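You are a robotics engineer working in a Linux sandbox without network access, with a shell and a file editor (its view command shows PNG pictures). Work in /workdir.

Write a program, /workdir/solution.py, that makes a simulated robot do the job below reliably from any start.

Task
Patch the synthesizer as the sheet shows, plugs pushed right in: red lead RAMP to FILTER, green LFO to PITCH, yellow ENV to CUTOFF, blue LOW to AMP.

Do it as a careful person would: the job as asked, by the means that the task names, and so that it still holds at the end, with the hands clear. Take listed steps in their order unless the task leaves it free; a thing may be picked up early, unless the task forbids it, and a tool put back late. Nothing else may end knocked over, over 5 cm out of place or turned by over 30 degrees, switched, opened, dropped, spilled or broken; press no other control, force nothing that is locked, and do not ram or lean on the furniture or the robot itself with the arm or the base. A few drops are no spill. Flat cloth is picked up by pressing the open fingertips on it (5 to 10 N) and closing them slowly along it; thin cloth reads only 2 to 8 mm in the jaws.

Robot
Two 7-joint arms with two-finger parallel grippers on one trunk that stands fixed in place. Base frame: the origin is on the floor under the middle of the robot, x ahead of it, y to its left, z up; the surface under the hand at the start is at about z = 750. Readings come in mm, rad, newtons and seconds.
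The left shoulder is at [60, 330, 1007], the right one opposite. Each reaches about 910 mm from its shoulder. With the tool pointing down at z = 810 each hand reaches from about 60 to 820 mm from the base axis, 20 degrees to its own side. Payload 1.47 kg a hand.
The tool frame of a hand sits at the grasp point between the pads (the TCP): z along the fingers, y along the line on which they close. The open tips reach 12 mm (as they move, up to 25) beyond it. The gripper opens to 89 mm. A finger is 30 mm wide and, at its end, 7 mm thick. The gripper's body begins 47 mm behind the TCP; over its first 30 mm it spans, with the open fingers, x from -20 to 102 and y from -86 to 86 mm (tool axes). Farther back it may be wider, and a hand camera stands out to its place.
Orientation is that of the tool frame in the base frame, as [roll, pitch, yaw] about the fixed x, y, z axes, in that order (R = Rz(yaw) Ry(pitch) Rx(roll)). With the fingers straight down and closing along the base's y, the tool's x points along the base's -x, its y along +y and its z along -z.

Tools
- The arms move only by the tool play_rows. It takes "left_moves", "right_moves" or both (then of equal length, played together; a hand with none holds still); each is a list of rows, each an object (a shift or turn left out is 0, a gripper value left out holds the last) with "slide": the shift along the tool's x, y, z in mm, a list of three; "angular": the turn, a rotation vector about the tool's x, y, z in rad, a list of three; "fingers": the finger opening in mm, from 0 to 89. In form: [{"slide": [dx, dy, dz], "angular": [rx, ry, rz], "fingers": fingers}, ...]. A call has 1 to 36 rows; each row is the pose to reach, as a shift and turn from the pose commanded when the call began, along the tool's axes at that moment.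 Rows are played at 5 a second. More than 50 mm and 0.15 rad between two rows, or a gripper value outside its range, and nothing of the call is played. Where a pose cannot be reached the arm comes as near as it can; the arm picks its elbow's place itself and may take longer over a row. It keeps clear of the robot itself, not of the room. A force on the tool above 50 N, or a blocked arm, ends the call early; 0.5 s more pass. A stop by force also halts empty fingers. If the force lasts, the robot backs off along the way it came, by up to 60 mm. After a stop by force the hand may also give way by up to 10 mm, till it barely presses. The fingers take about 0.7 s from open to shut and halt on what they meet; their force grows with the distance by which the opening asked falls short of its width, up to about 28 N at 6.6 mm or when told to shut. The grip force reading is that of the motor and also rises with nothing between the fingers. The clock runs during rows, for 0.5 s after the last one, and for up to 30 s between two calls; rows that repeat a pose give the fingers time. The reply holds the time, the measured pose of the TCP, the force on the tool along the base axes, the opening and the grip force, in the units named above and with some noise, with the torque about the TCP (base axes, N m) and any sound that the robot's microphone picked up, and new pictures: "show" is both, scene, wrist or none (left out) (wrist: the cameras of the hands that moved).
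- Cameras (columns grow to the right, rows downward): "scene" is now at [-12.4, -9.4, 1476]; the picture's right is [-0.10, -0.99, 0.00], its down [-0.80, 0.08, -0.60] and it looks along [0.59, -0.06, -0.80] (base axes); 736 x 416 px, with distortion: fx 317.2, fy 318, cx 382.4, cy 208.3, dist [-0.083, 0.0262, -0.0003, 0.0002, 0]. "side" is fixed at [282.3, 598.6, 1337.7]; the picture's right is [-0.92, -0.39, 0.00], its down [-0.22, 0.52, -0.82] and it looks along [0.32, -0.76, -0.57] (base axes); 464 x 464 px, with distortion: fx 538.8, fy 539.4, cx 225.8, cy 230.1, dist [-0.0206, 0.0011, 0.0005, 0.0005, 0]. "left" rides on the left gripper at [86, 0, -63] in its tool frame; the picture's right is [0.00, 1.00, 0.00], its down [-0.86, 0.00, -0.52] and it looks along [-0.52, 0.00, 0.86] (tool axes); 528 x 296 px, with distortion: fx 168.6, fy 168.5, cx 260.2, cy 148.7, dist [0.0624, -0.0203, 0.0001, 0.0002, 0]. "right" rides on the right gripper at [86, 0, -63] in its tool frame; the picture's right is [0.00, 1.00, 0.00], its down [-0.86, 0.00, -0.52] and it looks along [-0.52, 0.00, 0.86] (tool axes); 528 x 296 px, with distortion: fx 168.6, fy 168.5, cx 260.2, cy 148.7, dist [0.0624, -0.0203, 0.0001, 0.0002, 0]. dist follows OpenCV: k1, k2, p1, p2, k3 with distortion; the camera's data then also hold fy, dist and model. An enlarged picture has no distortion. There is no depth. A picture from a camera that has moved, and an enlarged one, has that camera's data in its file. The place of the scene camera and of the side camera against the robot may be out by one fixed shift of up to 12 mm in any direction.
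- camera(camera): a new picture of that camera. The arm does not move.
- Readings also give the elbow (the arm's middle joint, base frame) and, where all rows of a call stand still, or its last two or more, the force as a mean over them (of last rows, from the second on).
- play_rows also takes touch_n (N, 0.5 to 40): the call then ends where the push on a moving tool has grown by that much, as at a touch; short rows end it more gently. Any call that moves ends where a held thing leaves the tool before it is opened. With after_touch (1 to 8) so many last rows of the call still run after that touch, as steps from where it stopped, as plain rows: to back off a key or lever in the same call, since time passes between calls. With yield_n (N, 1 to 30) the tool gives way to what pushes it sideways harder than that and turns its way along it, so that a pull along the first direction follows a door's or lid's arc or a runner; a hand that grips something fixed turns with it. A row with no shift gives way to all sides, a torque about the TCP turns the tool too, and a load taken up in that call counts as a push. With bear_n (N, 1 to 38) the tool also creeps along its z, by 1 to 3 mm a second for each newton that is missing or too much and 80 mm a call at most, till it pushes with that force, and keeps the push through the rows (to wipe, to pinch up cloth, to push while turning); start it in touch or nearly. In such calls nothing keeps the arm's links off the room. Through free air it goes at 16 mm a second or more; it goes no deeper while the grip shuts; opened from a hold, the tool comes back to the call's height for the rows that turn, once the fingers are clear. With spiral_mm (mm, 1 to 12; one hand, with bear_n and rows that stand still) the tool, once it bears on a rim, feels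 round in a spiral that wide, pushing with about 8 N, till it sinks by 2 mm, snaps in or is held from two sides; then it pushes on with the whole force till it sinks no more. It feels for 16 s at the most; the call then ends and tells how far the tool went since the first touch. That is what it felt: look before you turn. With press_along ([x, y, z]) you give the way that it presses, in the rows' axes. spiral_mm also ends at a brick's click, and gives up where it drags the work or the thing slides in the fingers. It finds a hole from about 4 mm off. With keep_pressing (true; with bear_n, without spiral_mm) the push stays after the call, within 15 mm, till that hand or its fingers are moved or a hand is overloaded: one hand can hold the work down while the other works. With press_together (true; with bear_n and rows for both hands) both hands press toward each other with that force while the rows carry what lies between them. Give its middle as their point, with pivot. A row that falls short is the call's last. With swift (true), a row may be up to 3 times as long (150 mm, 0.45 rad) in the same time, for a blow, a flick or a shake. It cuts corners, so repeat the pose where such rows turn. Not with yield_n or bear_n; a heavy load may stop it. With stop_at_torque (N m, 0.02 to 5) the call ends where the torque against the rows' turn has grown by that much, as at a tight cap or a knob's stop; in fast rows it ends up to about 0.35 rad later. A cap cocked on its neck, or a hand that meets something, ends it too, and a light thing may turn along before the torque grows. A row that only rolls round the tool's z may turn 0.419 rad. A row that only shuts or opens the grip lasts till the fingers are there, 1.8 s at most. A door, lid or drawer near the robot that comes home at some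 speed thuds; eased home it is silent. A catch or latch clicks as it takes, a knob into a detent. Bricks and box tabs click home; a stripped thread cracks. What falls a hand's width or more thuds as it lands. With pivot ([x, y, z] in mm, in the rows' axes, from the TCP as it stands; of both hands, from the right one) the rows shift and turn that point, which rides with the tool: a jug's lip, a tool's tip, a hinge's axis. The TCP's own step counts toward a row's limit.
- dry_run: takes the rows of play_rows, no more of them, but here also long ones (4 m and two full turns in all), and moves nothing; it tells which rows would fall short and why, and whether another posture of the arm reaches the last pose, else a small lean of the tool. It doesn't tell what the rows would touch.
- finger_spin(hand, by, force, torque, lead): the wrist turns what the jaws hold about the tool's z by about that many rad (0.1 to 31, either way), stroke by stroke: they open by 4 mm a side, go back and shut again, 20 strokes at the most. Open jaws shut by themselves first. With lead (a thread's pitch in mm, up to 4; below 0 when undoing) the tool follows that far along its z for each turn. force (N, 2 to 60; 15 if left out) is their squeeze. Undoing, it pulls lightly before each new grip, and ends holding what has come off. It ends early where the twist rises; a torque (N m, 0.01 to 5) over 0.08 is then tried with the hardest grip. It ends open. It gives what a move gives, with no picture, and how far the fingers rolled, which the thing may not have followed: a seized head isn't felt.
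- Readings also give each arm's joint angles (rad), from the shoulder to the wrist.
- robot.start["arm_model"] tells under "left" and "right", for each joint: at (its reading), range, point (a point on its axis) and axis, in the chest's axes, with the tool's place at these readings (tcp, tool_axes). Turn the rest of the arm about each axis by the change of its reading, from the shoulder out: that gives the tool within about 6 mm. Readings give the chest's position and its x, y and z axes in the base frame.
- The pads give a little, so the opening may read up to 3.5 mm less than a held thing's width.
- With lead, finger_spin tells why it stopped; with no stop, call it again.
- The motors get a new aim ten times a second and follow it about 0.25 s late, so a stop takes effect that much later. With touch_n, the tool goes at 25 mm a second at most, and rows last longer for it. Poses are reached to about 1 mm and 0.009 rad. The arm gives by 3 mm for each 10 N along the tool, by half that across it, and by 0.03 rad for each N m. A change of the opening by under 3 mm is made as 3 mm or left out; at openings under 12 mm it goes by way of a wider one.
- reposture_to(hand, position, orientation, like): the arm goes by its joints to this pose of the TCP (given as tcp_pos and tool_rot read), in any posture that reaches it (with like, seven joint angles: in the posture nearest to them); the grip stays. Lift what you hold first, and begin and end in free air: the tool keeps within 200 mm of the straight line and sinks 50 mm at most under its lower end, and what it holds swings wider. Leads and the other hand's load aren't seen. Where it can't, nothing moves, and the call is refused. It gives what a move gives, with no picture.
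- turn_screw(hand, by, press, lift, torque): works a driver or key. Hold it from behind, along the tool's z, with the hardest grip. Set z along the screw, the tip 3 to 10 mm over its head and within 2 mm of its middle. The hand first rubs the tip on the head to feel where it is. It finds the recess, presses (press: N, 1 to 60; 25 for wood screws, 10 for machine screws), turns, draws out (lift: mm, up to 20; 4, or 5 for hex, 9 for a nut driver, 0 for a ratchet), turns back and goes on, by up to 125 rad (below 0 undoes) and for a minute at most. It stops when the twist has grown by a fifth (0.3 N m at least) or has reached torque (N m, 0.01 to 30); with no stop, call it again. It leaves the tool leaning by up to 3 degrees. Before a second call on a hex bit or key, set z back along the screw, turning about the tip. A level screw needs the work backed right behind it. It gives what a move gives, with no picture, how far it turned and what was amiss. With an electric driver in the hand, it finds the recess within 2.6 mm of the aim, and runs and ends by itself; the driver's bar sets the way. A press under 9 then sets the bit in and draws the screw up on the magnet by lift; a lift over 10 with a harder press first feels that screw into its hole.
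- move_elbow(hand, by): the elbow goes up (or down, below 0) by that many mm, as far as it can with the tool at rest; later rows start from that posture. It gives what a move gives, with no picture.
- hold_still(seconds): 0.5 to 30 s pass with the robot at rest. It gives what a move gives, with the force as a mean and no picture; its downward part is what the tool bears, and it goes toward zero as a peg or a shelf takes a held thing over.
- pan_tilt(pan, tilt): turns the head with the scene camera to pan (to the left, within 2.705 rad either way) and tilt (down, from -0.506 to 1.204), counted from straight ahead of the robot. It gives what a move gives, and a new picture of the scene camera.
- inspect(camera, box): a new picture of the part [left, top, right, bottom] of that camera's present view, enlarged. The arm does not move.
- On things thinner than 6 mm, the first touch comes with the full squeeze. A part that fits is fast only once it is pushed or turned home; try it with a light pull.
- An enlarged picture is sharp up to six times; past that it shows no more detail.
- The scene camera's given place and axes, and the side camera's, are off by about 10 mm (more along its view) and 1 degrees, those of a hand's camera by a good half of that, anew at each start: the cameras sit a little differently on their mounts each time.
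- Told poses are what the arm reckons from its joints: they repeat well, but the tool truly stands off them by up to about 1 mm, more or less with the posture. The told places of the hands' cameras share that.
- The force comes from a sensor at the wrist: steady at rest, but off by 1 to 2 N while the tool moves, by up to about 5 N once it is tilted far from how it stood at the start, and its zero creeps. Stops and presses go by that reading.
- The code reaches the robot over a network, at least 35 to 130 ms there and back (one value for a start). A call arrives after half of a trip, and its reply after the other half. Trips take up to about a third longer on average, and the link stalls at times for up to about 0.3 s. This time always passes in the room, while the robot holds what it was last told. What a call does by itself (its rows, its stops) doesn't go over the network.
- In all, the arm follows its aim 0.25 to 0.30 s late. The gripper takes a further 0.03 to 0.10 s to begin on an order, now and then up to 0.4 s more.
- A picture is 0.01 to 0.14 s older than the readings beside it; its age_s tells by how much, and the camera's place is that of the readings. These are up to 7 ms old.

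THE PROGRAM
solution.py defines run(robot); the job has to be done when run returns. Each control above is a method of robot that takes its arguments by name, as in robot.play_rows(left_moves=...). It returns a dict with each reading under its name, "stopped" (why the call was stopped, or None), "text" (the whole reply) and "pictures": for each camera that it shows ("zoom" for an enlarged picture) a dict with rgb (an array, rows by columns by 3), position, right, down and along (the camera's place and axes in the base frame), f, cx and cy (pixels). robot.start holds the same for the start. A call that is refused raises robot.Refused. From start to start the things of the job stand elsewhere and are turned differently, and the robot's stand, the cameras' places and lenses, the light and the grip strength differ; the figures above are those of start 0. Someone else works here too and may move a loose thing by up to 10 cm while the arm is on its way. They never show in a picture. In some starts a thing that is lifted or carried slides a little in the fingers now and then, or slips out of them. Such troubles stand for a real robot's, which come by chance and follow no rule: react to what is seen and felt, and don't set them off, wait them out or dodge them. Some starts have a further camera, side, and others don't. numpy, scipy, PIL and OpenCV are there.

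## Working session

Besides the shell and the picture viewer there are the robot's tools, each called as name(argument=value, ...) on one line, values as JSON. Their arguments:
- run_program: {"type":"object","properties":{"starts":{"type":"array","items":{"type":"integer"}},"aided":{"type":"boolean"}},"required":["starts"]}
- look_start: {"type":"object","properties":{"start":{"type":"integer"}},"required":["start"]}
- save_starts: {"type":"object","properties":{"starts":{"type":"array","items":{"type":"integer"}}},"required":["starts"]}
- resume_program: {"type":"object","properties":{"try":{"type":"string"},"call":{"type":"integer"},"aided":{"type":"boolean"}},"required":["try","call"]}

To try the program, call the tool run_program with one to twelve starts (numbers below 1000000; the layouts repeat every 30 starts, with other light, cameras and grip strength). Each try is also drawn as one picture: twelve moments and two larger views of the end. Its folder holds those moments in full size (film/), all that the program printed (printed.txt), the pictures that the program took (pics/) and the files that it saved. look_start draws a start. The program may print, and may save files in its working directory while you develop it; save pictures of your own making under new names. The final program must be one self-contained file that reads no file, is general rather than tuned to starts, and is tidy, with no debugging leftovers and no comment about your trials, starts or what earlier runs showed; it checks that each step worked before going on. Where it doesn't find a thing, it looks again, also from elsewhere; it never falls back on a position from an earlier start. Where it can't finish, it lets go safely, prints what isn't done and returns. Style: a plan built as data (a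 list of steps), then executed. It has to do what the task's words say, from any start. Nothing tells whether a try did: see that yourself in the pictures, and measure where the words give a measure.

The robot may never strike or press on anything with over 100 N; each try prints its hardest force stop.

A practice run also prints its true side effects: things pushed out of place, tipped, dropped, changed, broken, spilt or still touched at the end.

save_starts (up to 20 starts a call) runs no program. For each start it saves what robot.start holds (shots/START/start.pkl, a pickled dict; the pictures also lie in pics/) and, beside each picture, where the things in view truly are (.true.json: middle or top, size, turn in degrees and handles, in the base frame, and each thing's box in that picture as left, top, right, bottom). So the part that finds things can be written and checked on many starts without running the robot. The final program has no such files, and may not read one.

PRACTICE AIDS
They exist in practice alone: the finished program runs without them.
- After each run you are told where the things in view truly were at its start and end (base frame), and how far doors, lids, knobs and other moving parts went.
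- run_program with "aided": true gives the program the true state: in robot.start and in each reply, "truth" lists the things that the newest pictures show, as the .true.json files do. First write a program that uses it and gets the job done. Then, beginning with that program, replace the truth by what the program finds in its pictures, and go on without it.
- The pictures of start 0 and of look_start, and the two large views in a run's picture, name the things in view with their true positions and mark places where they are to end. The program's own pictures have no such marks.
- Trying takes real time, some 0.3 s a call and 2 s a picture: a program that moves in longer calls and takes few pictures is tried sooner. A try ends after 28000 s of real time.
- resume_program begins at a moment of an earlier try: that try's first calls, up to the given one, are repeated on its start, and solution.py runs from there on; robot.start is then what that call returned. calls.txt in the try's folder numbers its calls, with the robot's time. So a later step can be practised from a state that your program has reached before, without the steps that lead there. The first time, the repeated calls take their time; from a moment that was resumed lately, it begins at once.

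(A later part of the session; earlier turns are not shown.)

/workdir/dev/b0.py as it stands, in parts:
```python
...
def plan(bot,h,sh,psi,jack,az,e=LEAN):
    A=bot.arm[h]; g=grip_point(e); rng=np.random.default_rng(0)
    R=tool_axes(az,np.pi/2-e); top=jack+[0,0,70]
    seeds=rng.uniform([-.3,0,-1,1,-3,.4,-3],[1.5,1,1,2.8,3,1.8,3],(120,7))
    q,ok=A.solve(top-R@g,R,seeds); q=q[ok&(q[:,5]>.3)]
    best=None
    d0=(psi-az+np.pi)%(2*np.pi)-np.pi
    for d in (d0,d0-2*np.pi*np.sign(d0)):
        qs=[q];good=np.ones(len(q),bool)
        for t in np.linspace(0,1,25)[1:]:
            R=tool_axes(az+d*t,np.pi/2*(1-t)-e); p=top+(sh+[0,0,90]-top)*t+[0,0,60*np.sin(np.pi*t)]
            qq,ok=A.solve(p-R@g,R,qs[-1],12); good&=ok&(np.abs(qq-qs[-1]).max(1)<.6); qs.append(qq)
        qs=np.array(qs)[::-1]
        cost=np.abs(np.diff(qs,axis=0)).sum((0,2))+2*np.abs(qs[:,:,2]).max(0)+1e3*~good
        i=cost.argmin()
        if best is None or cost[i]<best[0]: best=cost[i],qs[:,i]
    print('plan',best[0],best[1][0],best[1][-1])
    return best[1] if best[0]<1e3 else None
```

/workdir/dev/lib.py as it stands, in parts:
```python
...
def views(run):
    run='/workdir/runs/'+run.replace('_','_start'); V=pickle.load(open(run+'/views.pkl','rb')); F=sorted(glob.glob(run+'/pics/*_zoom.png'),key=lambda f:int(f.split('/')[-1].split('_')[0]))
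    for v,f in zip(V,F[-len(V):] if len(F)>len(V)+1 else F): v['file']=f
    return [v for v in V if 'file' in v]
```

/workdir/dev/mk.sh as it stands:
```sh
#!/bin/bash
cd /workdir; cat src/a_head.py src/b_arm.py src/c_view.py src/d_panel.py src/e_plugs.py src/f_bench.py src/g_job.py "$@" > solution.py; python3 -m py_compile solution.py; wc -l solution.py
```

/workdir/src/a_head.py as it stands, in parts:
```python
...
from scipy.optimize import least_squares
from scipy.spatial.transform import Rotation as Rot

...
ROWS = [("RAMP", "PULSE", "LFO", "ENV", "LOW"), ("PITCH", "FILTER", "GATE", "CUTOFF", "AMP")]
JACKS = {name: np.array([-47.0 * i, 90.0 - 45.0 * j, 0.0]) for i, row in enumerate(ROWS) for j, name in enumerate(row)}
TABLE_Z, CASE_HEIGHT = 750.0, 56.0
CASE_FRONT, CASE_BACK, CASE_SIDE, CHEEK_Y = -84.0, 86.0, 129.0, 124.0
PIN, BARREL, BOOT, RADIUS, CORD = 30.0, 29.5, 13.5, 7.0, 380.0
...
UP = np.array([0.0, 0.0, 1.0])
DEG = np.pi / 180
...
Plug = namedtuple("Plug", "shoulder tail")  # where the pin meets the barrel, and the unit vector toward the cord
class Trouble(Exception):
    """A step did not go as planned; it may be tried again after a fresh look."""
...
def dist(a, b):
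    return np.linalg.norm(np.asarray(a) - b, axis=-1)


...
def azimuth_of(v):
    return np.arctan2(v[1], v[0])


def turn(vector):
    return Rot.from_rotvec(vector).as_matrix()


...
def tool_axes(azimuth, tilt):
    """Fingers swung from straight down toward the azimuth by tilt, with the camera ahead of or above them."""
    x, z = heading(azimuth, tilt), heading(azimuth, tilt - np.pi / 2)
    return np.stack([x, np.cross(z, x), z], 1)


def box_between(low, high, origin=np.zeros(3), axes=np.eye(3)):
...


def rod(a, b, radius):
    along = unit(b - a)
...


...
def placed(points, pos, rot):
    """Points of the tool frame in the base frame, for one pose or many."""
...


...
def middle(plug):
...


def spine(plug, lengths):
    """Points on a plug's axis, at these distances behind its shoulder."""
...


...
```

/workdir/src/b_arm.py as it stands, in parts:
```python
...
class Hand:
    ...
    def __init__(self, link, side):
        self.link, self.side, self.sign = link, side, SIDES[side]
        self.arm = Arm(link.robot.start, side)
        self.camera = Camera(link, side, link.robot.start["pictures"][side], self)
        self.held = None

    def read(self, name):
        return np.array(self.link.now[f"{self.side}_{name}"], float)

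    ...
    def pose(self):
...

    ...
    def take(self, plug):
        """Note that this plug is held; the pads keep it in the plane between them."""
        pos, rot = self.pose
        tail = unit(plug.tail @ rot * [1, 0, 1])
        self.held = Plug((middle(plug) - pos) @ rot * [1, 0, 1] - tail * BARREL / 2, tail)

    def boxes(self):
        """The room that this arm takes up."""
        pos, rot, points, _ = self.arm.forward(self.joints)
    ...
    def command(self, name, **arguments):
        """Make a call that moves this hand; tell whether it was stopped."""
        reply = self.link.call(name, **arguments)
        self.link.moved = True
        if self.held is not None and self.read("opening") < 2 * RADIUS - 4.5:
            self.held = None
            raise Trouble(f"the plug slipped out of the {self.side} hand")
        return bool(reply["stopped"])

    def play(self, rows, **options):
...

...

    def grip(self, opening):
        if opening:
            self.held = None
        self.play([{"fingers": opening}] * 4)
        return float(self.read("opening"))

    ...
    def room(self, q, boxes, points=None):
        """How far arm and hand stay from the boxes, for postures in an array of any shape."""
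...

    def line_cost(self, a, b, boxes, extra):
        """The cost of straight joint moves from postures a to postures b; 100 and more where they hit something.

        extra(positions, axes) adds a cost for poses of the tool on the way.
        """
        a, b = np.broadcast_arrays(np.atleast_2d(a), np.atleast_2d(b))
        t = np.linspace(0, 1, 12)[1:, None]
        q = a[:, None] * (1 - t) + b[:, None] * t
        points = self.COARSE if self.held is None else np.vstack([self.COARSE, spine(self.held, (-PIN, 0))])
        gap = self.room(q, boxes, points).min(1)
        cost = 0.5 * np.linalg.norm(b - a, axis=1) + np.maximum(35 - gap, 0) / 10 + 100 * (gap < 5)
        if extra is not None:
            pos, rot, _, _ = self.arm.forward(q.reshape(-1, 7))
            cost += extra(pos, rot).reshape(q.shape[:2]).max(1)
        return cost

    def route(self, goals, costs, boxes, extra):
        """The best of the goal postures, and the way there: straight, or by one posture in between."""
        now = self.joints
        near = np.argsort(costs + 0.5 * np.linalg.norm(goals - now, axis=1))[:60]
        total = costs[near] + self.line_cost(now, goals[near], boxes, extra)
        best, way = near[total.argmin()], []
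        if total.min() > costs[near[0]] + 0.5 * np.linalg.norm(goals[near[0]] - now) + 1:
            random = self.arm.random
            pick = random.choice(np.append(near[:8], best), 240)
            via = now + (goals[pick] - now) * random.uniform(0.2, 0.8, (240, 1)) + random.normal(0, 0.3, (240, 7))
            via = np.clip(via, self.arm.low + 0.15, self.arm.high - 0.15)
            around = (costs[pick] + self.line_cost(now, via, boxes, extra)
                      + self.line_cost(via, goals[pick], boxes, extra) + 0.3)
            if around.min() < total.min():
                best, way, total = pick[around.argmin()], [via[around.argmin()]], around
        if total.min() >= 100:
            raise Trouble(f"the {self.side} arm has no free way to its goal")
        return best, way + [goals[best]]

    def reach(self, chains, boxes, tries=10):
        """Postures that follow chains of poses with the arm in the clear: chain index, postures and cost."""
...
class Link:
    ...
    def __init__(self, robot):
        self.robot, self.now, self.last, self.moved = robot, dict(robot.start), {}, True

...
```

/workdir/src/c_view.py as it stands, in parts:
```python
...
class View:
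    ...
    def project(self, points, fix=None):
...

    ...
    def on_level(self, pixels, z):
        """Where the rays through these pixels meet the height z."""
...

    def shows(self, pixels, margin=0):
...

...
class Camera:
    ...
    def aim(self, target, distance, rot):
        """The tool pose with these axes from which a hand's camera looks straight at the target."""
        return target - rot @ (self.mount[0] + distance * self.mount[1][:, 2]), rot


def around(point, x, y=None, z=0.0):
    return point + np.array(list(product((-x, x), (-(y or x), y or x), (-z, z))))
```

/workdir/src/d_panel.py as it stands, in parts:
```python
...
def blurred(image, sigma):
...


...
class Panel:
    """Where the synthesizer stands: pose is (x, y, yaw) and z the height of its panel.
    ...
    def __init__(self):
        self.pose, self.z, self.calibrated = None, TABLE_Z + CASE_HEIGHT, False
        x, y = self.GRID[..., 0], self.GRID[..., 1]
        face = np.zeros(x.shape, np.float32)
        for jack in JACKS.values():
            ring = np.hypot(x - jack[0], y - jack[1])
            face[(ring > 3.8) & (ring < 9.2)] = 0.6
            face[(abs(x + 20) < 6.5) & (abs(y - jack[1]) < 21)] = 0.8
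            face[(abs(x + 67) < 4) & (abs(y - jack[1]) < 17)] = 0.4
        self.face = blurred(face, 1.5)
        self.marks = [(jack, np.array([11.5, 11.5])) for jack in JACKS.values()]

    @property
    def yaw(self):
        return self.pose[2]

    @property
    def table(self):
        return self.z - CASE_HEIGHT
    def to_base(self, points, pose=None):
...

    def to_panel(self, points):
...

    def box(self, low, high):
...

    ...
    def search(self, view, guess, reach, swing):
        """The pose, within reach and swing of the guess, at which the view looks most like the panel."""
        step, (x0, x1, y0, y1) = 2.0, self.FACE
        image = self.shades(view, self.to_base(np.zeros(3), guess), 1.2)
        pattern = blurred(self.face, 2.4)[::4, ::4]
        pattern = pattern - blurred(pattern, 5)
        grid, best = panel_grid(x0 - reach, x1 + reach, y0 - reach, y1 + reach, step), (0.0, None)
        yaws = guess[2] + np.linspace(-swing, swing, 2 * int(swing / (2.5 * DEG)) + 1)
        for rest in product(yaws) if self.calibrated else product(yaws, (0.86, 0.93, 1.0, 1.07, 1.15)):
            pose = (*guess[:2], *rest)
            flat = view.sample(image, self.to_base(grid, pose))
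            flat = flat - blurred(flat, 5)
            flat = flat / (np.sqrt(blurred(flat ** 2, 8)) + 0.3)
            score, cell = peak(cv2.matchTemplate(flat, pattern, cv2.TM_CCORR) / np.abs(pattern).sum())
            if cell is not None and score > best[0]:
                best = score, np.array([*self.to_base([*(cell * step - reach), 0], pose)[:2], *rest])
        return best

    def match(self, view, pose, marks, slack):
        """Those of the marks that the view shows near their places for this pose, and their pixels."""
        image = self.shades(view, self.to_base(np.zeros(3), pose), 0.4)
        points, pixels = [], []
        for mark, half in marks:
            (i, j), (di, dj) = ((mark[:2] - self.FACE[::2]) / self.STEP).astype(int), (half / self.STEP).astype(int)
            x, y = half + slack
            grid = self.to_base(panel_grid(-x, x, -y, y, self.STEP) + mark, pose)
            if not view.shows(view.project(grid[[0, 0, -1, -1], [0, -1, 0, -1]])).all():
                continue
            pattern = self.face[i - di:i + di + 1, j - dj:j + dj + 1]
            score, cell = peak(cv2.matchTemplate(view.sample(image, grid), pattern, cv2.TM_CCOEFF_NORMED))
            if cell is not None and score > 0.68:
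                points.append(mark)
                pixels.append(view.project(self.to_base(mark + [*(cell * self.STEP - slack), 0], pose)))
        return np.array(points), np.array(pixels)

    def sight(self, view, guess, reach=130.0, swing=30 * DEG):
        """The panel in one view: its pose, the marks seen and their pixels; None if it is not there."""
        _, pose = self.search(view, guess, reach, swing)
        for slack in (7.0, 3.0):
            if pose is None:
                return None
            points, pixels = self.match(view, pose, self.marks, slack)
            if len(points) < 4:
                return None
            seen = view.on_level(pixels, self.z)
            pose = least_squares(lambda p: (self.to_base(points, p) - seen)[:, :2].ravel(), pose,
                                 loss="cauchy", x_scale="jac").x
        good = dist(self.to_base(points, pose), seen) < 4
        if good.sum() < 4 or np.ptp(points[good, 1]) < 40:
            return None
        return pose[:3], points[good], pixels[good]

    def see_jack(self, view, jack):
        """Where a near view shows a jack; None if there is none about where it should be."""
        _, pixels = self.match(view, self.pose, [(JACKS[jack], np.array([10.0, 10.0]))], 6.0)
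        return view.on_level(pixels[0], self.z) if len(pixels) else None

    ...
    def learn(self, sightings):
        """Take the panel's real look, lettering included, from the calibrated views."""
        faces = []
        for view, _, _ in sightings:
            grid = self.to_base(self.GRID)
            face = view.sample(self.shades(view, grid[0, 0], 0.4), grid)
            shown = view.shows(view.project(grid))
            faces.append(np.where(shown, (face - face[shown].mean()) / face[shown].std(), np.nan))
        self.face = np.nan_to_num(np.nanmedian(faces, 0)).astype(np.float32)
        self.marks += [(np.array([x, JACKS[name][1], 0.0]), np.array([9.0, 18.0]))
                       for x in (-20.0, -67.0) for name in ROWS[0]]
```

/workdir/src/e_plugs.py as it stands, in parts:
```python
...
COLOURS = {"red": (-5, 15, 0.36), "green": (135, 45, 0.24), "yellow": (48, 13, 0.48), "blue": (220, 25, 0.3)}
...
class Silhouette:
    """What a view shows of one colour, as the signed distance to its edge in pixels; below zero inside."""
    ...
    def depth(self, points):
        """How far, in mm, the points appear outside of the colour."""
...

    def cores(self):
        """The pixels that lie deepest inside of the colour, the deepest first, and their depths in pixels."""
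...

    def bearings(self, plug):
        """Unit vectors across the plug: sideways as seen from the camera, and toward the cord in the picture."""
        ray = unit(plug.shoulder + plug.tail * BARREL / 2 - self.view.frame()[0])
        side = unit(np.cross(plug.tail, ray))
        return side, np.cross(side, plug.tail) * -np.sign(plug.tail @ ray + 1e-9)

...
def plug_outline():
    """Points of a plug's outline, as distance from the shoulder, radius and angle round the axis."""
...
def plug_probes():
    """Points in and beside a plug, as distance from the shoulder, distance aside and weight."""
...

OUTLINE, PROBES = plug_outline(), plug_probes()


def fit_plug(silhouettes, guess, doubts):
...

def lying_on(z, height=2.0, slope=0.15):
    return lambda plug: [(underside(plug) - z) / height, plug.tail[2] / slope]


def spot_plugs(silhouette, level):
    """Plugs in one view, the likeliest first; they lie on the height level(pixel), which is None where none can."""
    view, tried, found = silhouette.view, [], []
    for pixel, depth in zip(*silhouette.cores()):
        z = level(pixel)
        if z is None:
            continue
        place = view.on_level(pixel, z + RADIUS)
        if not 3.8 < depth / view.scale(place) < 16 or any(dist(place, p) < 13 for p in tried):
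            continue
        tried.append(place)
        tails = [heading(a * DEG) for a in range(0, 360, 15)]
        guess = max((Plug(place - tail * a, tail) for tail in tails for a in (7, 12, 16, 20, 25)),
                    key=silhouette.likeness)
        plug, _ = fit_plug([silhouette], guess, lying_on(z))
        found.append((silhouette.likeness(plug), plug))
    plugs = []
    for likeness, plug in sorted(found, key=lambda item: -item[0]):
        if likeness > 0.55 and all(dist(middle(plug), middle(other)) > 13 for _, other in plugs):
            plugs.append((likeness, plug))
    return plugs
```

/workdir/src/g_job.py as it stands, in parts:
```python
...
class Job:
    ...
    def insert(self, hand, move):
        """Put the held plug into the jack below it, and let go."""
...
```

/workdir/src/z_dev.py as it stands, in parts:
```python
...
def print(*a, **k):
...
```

```bash
cd /workdir; cp -r src tmp/src_014; python3 - <<'E'
import re
def sub(f,a,b):
    s=open(f).read(); assert s.count(a)==1,(f,a,s.count(a)); open(f,'w').write(s.replace(a,b))
f='src/b_arm.py'
sub(f,"        self.held = None\n\n    def read","        self.held, self.width = None, 0.0\n\n    def read")
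sub(f,"""tail * BARREL / 2, tail)

    def boxes""","""tail * BARREL / 2, tail)
        self.width = self.read("opening")

    def boxes""")
sub(f,"""        self.link.moved = True
        if self.held is not None and self.read("opening") < 2 * RADIUS - 4.5:
            self.held = None
            raise Trouble(f"the plug slipped out of the {self.side} hand")""","""        if self.held is not None and self.read("opening") < 0.5 * self.width:
            self.held = None
            raise Trouble(f"the lead slipped out of the {self.side} hand")""")
sub(f,"""        gap = self.room(q, boxes, points).min(1)
        cost = 0.5 * np.linalg.norm(b - a, axis=1) + np.maximum(35 - gap, 0) / 10 + 100 * (gap < 5)""",
"""        gap, least = self.room(q, boxes, points).min(1), min(self.room(self.joints, boxes, points) - 1, 5)
        cost = 0.5 * np.linalg.norm(b - a, axis=1) + np.maximum(35 - gap, 0) / 10 + 100 * (gap < least)""")
sub(f,"""    def grip(self, opening):""","""    def press(self, force, spiral):
        \"\"\"Press straight down, feeling round for a hole; tell whether one was found.\"\"\"
        return self.play([{}] * 4, bear_n=force, spiral_mm=spiral, press_along=(-UP @ self.pose[1]).tolist())

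    def grip(self, opening):""")
sub(f,"self.robot, self.now, self.last, self.moved = robot, dict(robot.start), {}, True","self.robot, self.now, self.last = robot, dict(robot.start), {}")

f='src/c_view.py'
sub(f,"""        return target - rot @ (self.mount[0] + distance * self.mount[1][:, 2]), rot
""","""        return target - rot @ (self.mount[0] + distance * self.mount[1][:, 2]), rot

    def above(self, target, height):
        \"\"\"Tool poses from which a hand's camera looks straight down at the target.\"\"\"
        axes = [tool_axes(azimuth * DEG, tilt * DEG) for azimuth, tilt in product(range(-90, 91, 45), (30, 15))]
        return [(target + height * UP - rot @ self.mount[0], rot) for rot in axes]
""")

f='src/d_panel.py'
sub(f,"""        self.face = blurred(face, 1.5)
        self.marks = [(jack, np.array([11.5, 11.5])) for jack in JACKS.values()]
""","""        self.face = blurred(face, 1.5)
        self.marks = [self.mark(jack, 11.5, 11.5) for jack in JACKS.values()]
        self.ring = self.mark(JACKS["LFO"], 10, 10)[1]

    def mark(self, point, *half):
        \"\"\"A point of the panel, and the pattern around it.\"\"\"
        (i, j), (di, dj) = ((point[:2] - self.FACE[::2]) / self.STEP).astype(int), (int(h / self.STEP) for h in half)
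        return point, self.face[i - di:i + di + 1, j - dj:j + dj + 1]
""")
sub(f,"def match(self, view, pose, marks, slack):","def match(self, view, pose, marks, slack, least=0.68):")
sub(f,"""        for mark, half in marks:
            (i, j), (di, dj) = ((mark[:2] - self.FACE[::2]) / self.STEP).astype(int), (half / self.STEP).astype(int)
            x, y = half + slack
""","""        for mark, pattern in marks:
            x, y = (np.array(pattern.shape) - 1) / 2 * self.STEP + slack
""")
sub(f,"""            pattern = self.face[i - di:i + di + 1, j - dj:j + dj + 1]
            score""","""            score""")
sub(f,"score > 0.68:","score > least:")
sub(f,"def sight(self, view, guess, reach=130.0, swing=30 * DEG):","def sight(self, view, guess, reach):")
sub(f,"_, pose = self.search(view, guess, reach, swing)\n        for slack","pose = self.search(view, guess, reach, 10 * DEG)\n        for slack")
sub(f,"        return best\n","        return best[1]\n")
sub(f,"the view looks most like the panel.\"\"\"","the view looks most like the panel, or None.\"\"\"")
sub(f,"[(JACKS[jack], np.array([10.0, 10.0]))], 6.0)","[(JACKS[jack], self.ring)], 6.0, 0.62)")
sub(f,"""        self.marks += [(np.array([x, JACKS[name][1], 0.0]), np.array([9.0, 18.0]))
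                       for x in (-20.0, -67.0) for name in ROWS[0]]""","""        self.marks = [self.mark(jack, 11.5, 11.5) for jack in JACKS.values()]
        self.marks += [self.mark(jack - (20, 0, 0), 9, 18) for jack in JACKS.values()]""")

f='src/e_plugs.py'
sub(f,"""    def bearings(self, plug):""","""    def spread(self, z):
        \"\"\"Points of the colour, as if it all lay on the height z.\"\"\"
        pixels = np.argwhere(self.edge < 0.3)[:, ::-1]
        return self.view.on_level(np.random.default_rng(0).permutation(pixels)[:2000], z)

    def bearings(self, plug):""")
sub(f,"def lying_on(z, height=2.0, slope=0.15):","def lying_on(z, height, slope):")
sub(f,"lying_on(z))","lying_on(z, 2.0, 0.03))")
sub(f,'''"""Plugs in one view, the likeliest first; they lie on the height level(pixel), which is None where none can."""''',
'''"""What may be plugs in one view, as (likeness, plug) with the likeliest first.

    They lie on the height level(pixel), which is None where none can.
    """''')
sub(f,"        if likeness > 0.55 and all(dist","        if all(dist")
sub(f,"OUTLINE, PROBES = plug_outline(), plug_probes()\n","OUTLINE, PROBES = plug_outline(), plug_probes()\nLIKE_A_PLUG = 0.55\n")
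s=open(f).read().rstrip('\n')+'''


def strands(points):
    """The places where points of one colour form a single straight cord, each with the cord's direction."""
    for point in points[:300]:
        near = points[dist(points, point) < 14]
        spread, axes = np.linalg.eigh(np.cov(near.T, bias=True))
        if spread[1] < 2.2 ** 2 and spread[2] > 6.0 ** 2:
            yield near.mean(0), axes[:, 2]
'''
open(f,'w').write(s)
E
cat > src/f_bench.py <<'E'


# ---------------------------------------------------------------- the table as a whole

SHEET_HALF, SHEET_LENGTH, SHEET_LEAN = 212.0, 300.0, 27 * DEG
# The squares of the sheet's legend: how far left of its middle and how far up its face they are.
LEGEND = {"red": (177.0, 60.0), "green": (-21.0, 60.0), "yellow": (177.0, 27.0), "blue": (-21.0, 27.0)}
WALL_AWAY, EDGE_AWAY = 540.0, 335.0  # the table reaches at least so far right of the synthesizer and before it


def find_sheet(silhouettes, table):
    """The middle of the sheet's foot and its axes (into it, left, up its face); None if its legend is not seen."""
    view, squares = silhouettes["red"].view, {colour: np.array([0.0, *at]) for colour, at in LEGEND.items()}
    height = table + squares["red"][2] * np.cos(SHEET_LEAN)
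    reds, greens = (view.on_level(silhouettes[colour].cores()[0][:25], height) for colour in ("red", "green"))
    best, sheet = 8.0, None
    for red, green in product(reds, greens):
        yaw = azimuth_of(red - green) - np.pi / 2
        if abs(dist(red, green) - dist(squares["red"], squares["green"])) < 18 and abs(yaw) < 45 * DEG:
            axes = turn(UP * yaw) @ turn([0.0, SHEET_LEAN, 0.0])
            foot = (red + green - axes @ (squares["red"] + squares["green"])) / 2
            score = sum(min(-silhouettes[c].depth((foot + axes @ at)[None])[0], 8.0) for c, at in squares.items())
            if score > best:
                best, sheet = score, (foot, axes)
    return sheet


def covers(view, corners):
    """A test of whether a pixel shows the solid with these corners."""
    outline = cv2.convexHull(view.project(corners).astype(np.float32))
    return lambda pixel: cv2.pointPolygonTest(outline, (float(pixel[0]), float(pixel[1])), False) >= 0


def plug_boxes(plug):
    return [rod(*spine(plug, (0, BARREL)), RADIUS), rod(*spine(plug, (-PIN, BARREL + BOOT)), 4.0)]


class Bench:
    """What stands and lies on the table: seated maps jacks to colours, loose and cords are kept by colour.

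    wall is the least y, and edge the least x, that the table is known to reach.
    """

    def __init__(self, wall):
        self.panel, self.sheet, self.wall, self.edge = Panel(), None, wall, 0.0
        self.seated, self.loose, self.cords = {}, {}, {}

    def socket(self, jack):
        """A plug as it stands when it is right in."""
        return Plug(self.panel.to_base(JACKS[jack]), UP)

    def furniture(self):
        """The table, the wall and the robot's mast."""
        return [box_between((-400, -2000, 0), (2000, 2000, self.panel.table)),
                box_between((-2000, -2000, 0), (2000, self.wall, 2500)), box_between((-150, -70, 0), (40, 70, 1600))]

    def case(self):
        cheeks = [self.panel.box((CASE_FRONT, y - 5, -CASE_HEIGHT), (CASE_BACK, y + 5, 2)) for y in (-CHEEK_Y, CHEEK_Y)]
        return cheeks + [self.panel.box((CASE_FRONT, -CASE_SIDE, -CASE_HEIGHT), (CASE_BACK, CASE_SIDE, 0))]

    def things(self, without=None):
        """The knobs, the sheet and the plugs, but for one."""
        boxes = [self.panel.box((45, -96, 0), (69, 96, 19))]
        if self.sheet is not None:
            boxes.append(box_between((0, -SHEET_HALF, 0), (200, SHEET_HALF, SHEET_LENGTH), *self.sheet))
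        for plug in [self.socket(jack) for jack in self.seated] + sum(self.loose.values(), []):
            if without is None or dist(middle(plug), middle(without)) > 5:
                boxes += plug_boxes(plug)
        return boxes

    def obstacles(self):
        if self.panel.pose is None:
            return self.furniture() + [box_between((300, -2000, 0), (2000, 2000, TABLE_Z + 120))]
        return self.furniture() + self.case() + self.things()

    def floor(self, point):
        """The height of the panel or the table below a point."""
        on_case = (np.abs(self.panel.to_panel(point)[:2]) < (CASE_BACK, CASE_SIDE)).all()
        return self.panel.z if on_case else self.panel.table

    def crowding(self, points, colour, room):
        """From 0 to 1: how near the other leads come to these points, seen from above."""
        others = [cord for other, cord in self.cords.items() if other != colour]
        return max(1 - min(cord.query(points[:, :2])[0].min() for cord in others) / room, 0.0)

    def spot(self, silhouette):
        """What may be loose plugs in a silhouette, as (likeness, plug) with the likeliest first."""
        panel, view = self.panel, silhouette.view
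        taken = [covers(view, around(middle(self.socket(jack)) + 6 * UP, 9, 9, 22)) for jack in self.seated]
        if self.sheet is not None:
            face = np.array([(0, y, z) for y in (-SHEET_HALF, SHEET_HALF) for z in (12, SHEET_LENGTH)])
            taken.append(covers(view, placed(face, *self.sheet)))
        on_panel = covers(view, panel.to_base(around(UP * RADIUS, CASE_BACK, CASE_SIDE)))

        def level(pixel):
            return None if any(test(pixel) for test in taken) else panel.z if on_panel(pixel) else panel.table

        return [(likeness, plug) for likeness, plug in spot_plugs(silhouette, level) if abs(plug.shoulder[1]) < 720]

    def find_leads(self, view):
        """Note the sheet, the loose plugs and the cords that a view of the whole table shows."""
        table = self.panel.table
        silhouettes = {colour: Silhouette(view, colour, self.panel.to_base(np.zeros(3))) for colour in COLOURS}
        self.sheet = find_sheet(silhouettes, table) or self.sheet
        for colour, silhouette in silhouettes.items():
            ends = 2 - list(self.seated.values()).count(colour)
            spotted = self.spot(silhouette)[:ends] if ends else []
            self.loose[colour] = [plug for likeness, plug in spotted if likeness > LIKE_A_PLUG]
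            heights = (3,) if ends == 2 else (3, 30, 60)
            self.cords[colour] = cKDTree(np.vstack([silhouette.spread(table + z)[:, :2] for z in heights]))

    def standing(self, view, colour, jack):
        """From 0 to 1: how much of the barrel of a plug in this jack the view shows in its colour."""
        plug = self.socket(jack)
        silhouette = Silhouette(view, colour, plug.shoulder)
        side, _ = silhouette.bearings(plug)
        points = spine(plug, np.linspace(2, BARREL - 2, 6))[:, None] + np.outer((-4, 0, 4), side)
        return float((silhouette.depth(points) < 0).mean())
E
sed -i 's/^from scipy.spatial.transform/from scipy.spatial import cKDTree\nfrom scipy.spatial.transform/' src/a_head.py
python3 - <<'E'
import sys; sys.path.insert(0,'/workdir/dev')
from lib import *
for v in views('014_5')[:14]: print(v['n'],v['cam'],cv2.imread(v['file']).shape,end='; ')
E
```

```text
8 scene (416, 736, 3); 9 scene (416, 736, 3); 12 left (296, 528, 3); 15 left (296, 528, 3); 18 left (296, 528, 3); 24 right (296, 528, 3); 27 right (296, 528, 3); 30 right (296, 528, 3); 34 scene (416, 736, 3); 35 scene (416, 736, 3); 39 left (296, 528, 3); 41 left (296, 528, 3); 44 left (296, 528, 3); 49 left (296, 528, 3); 
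```

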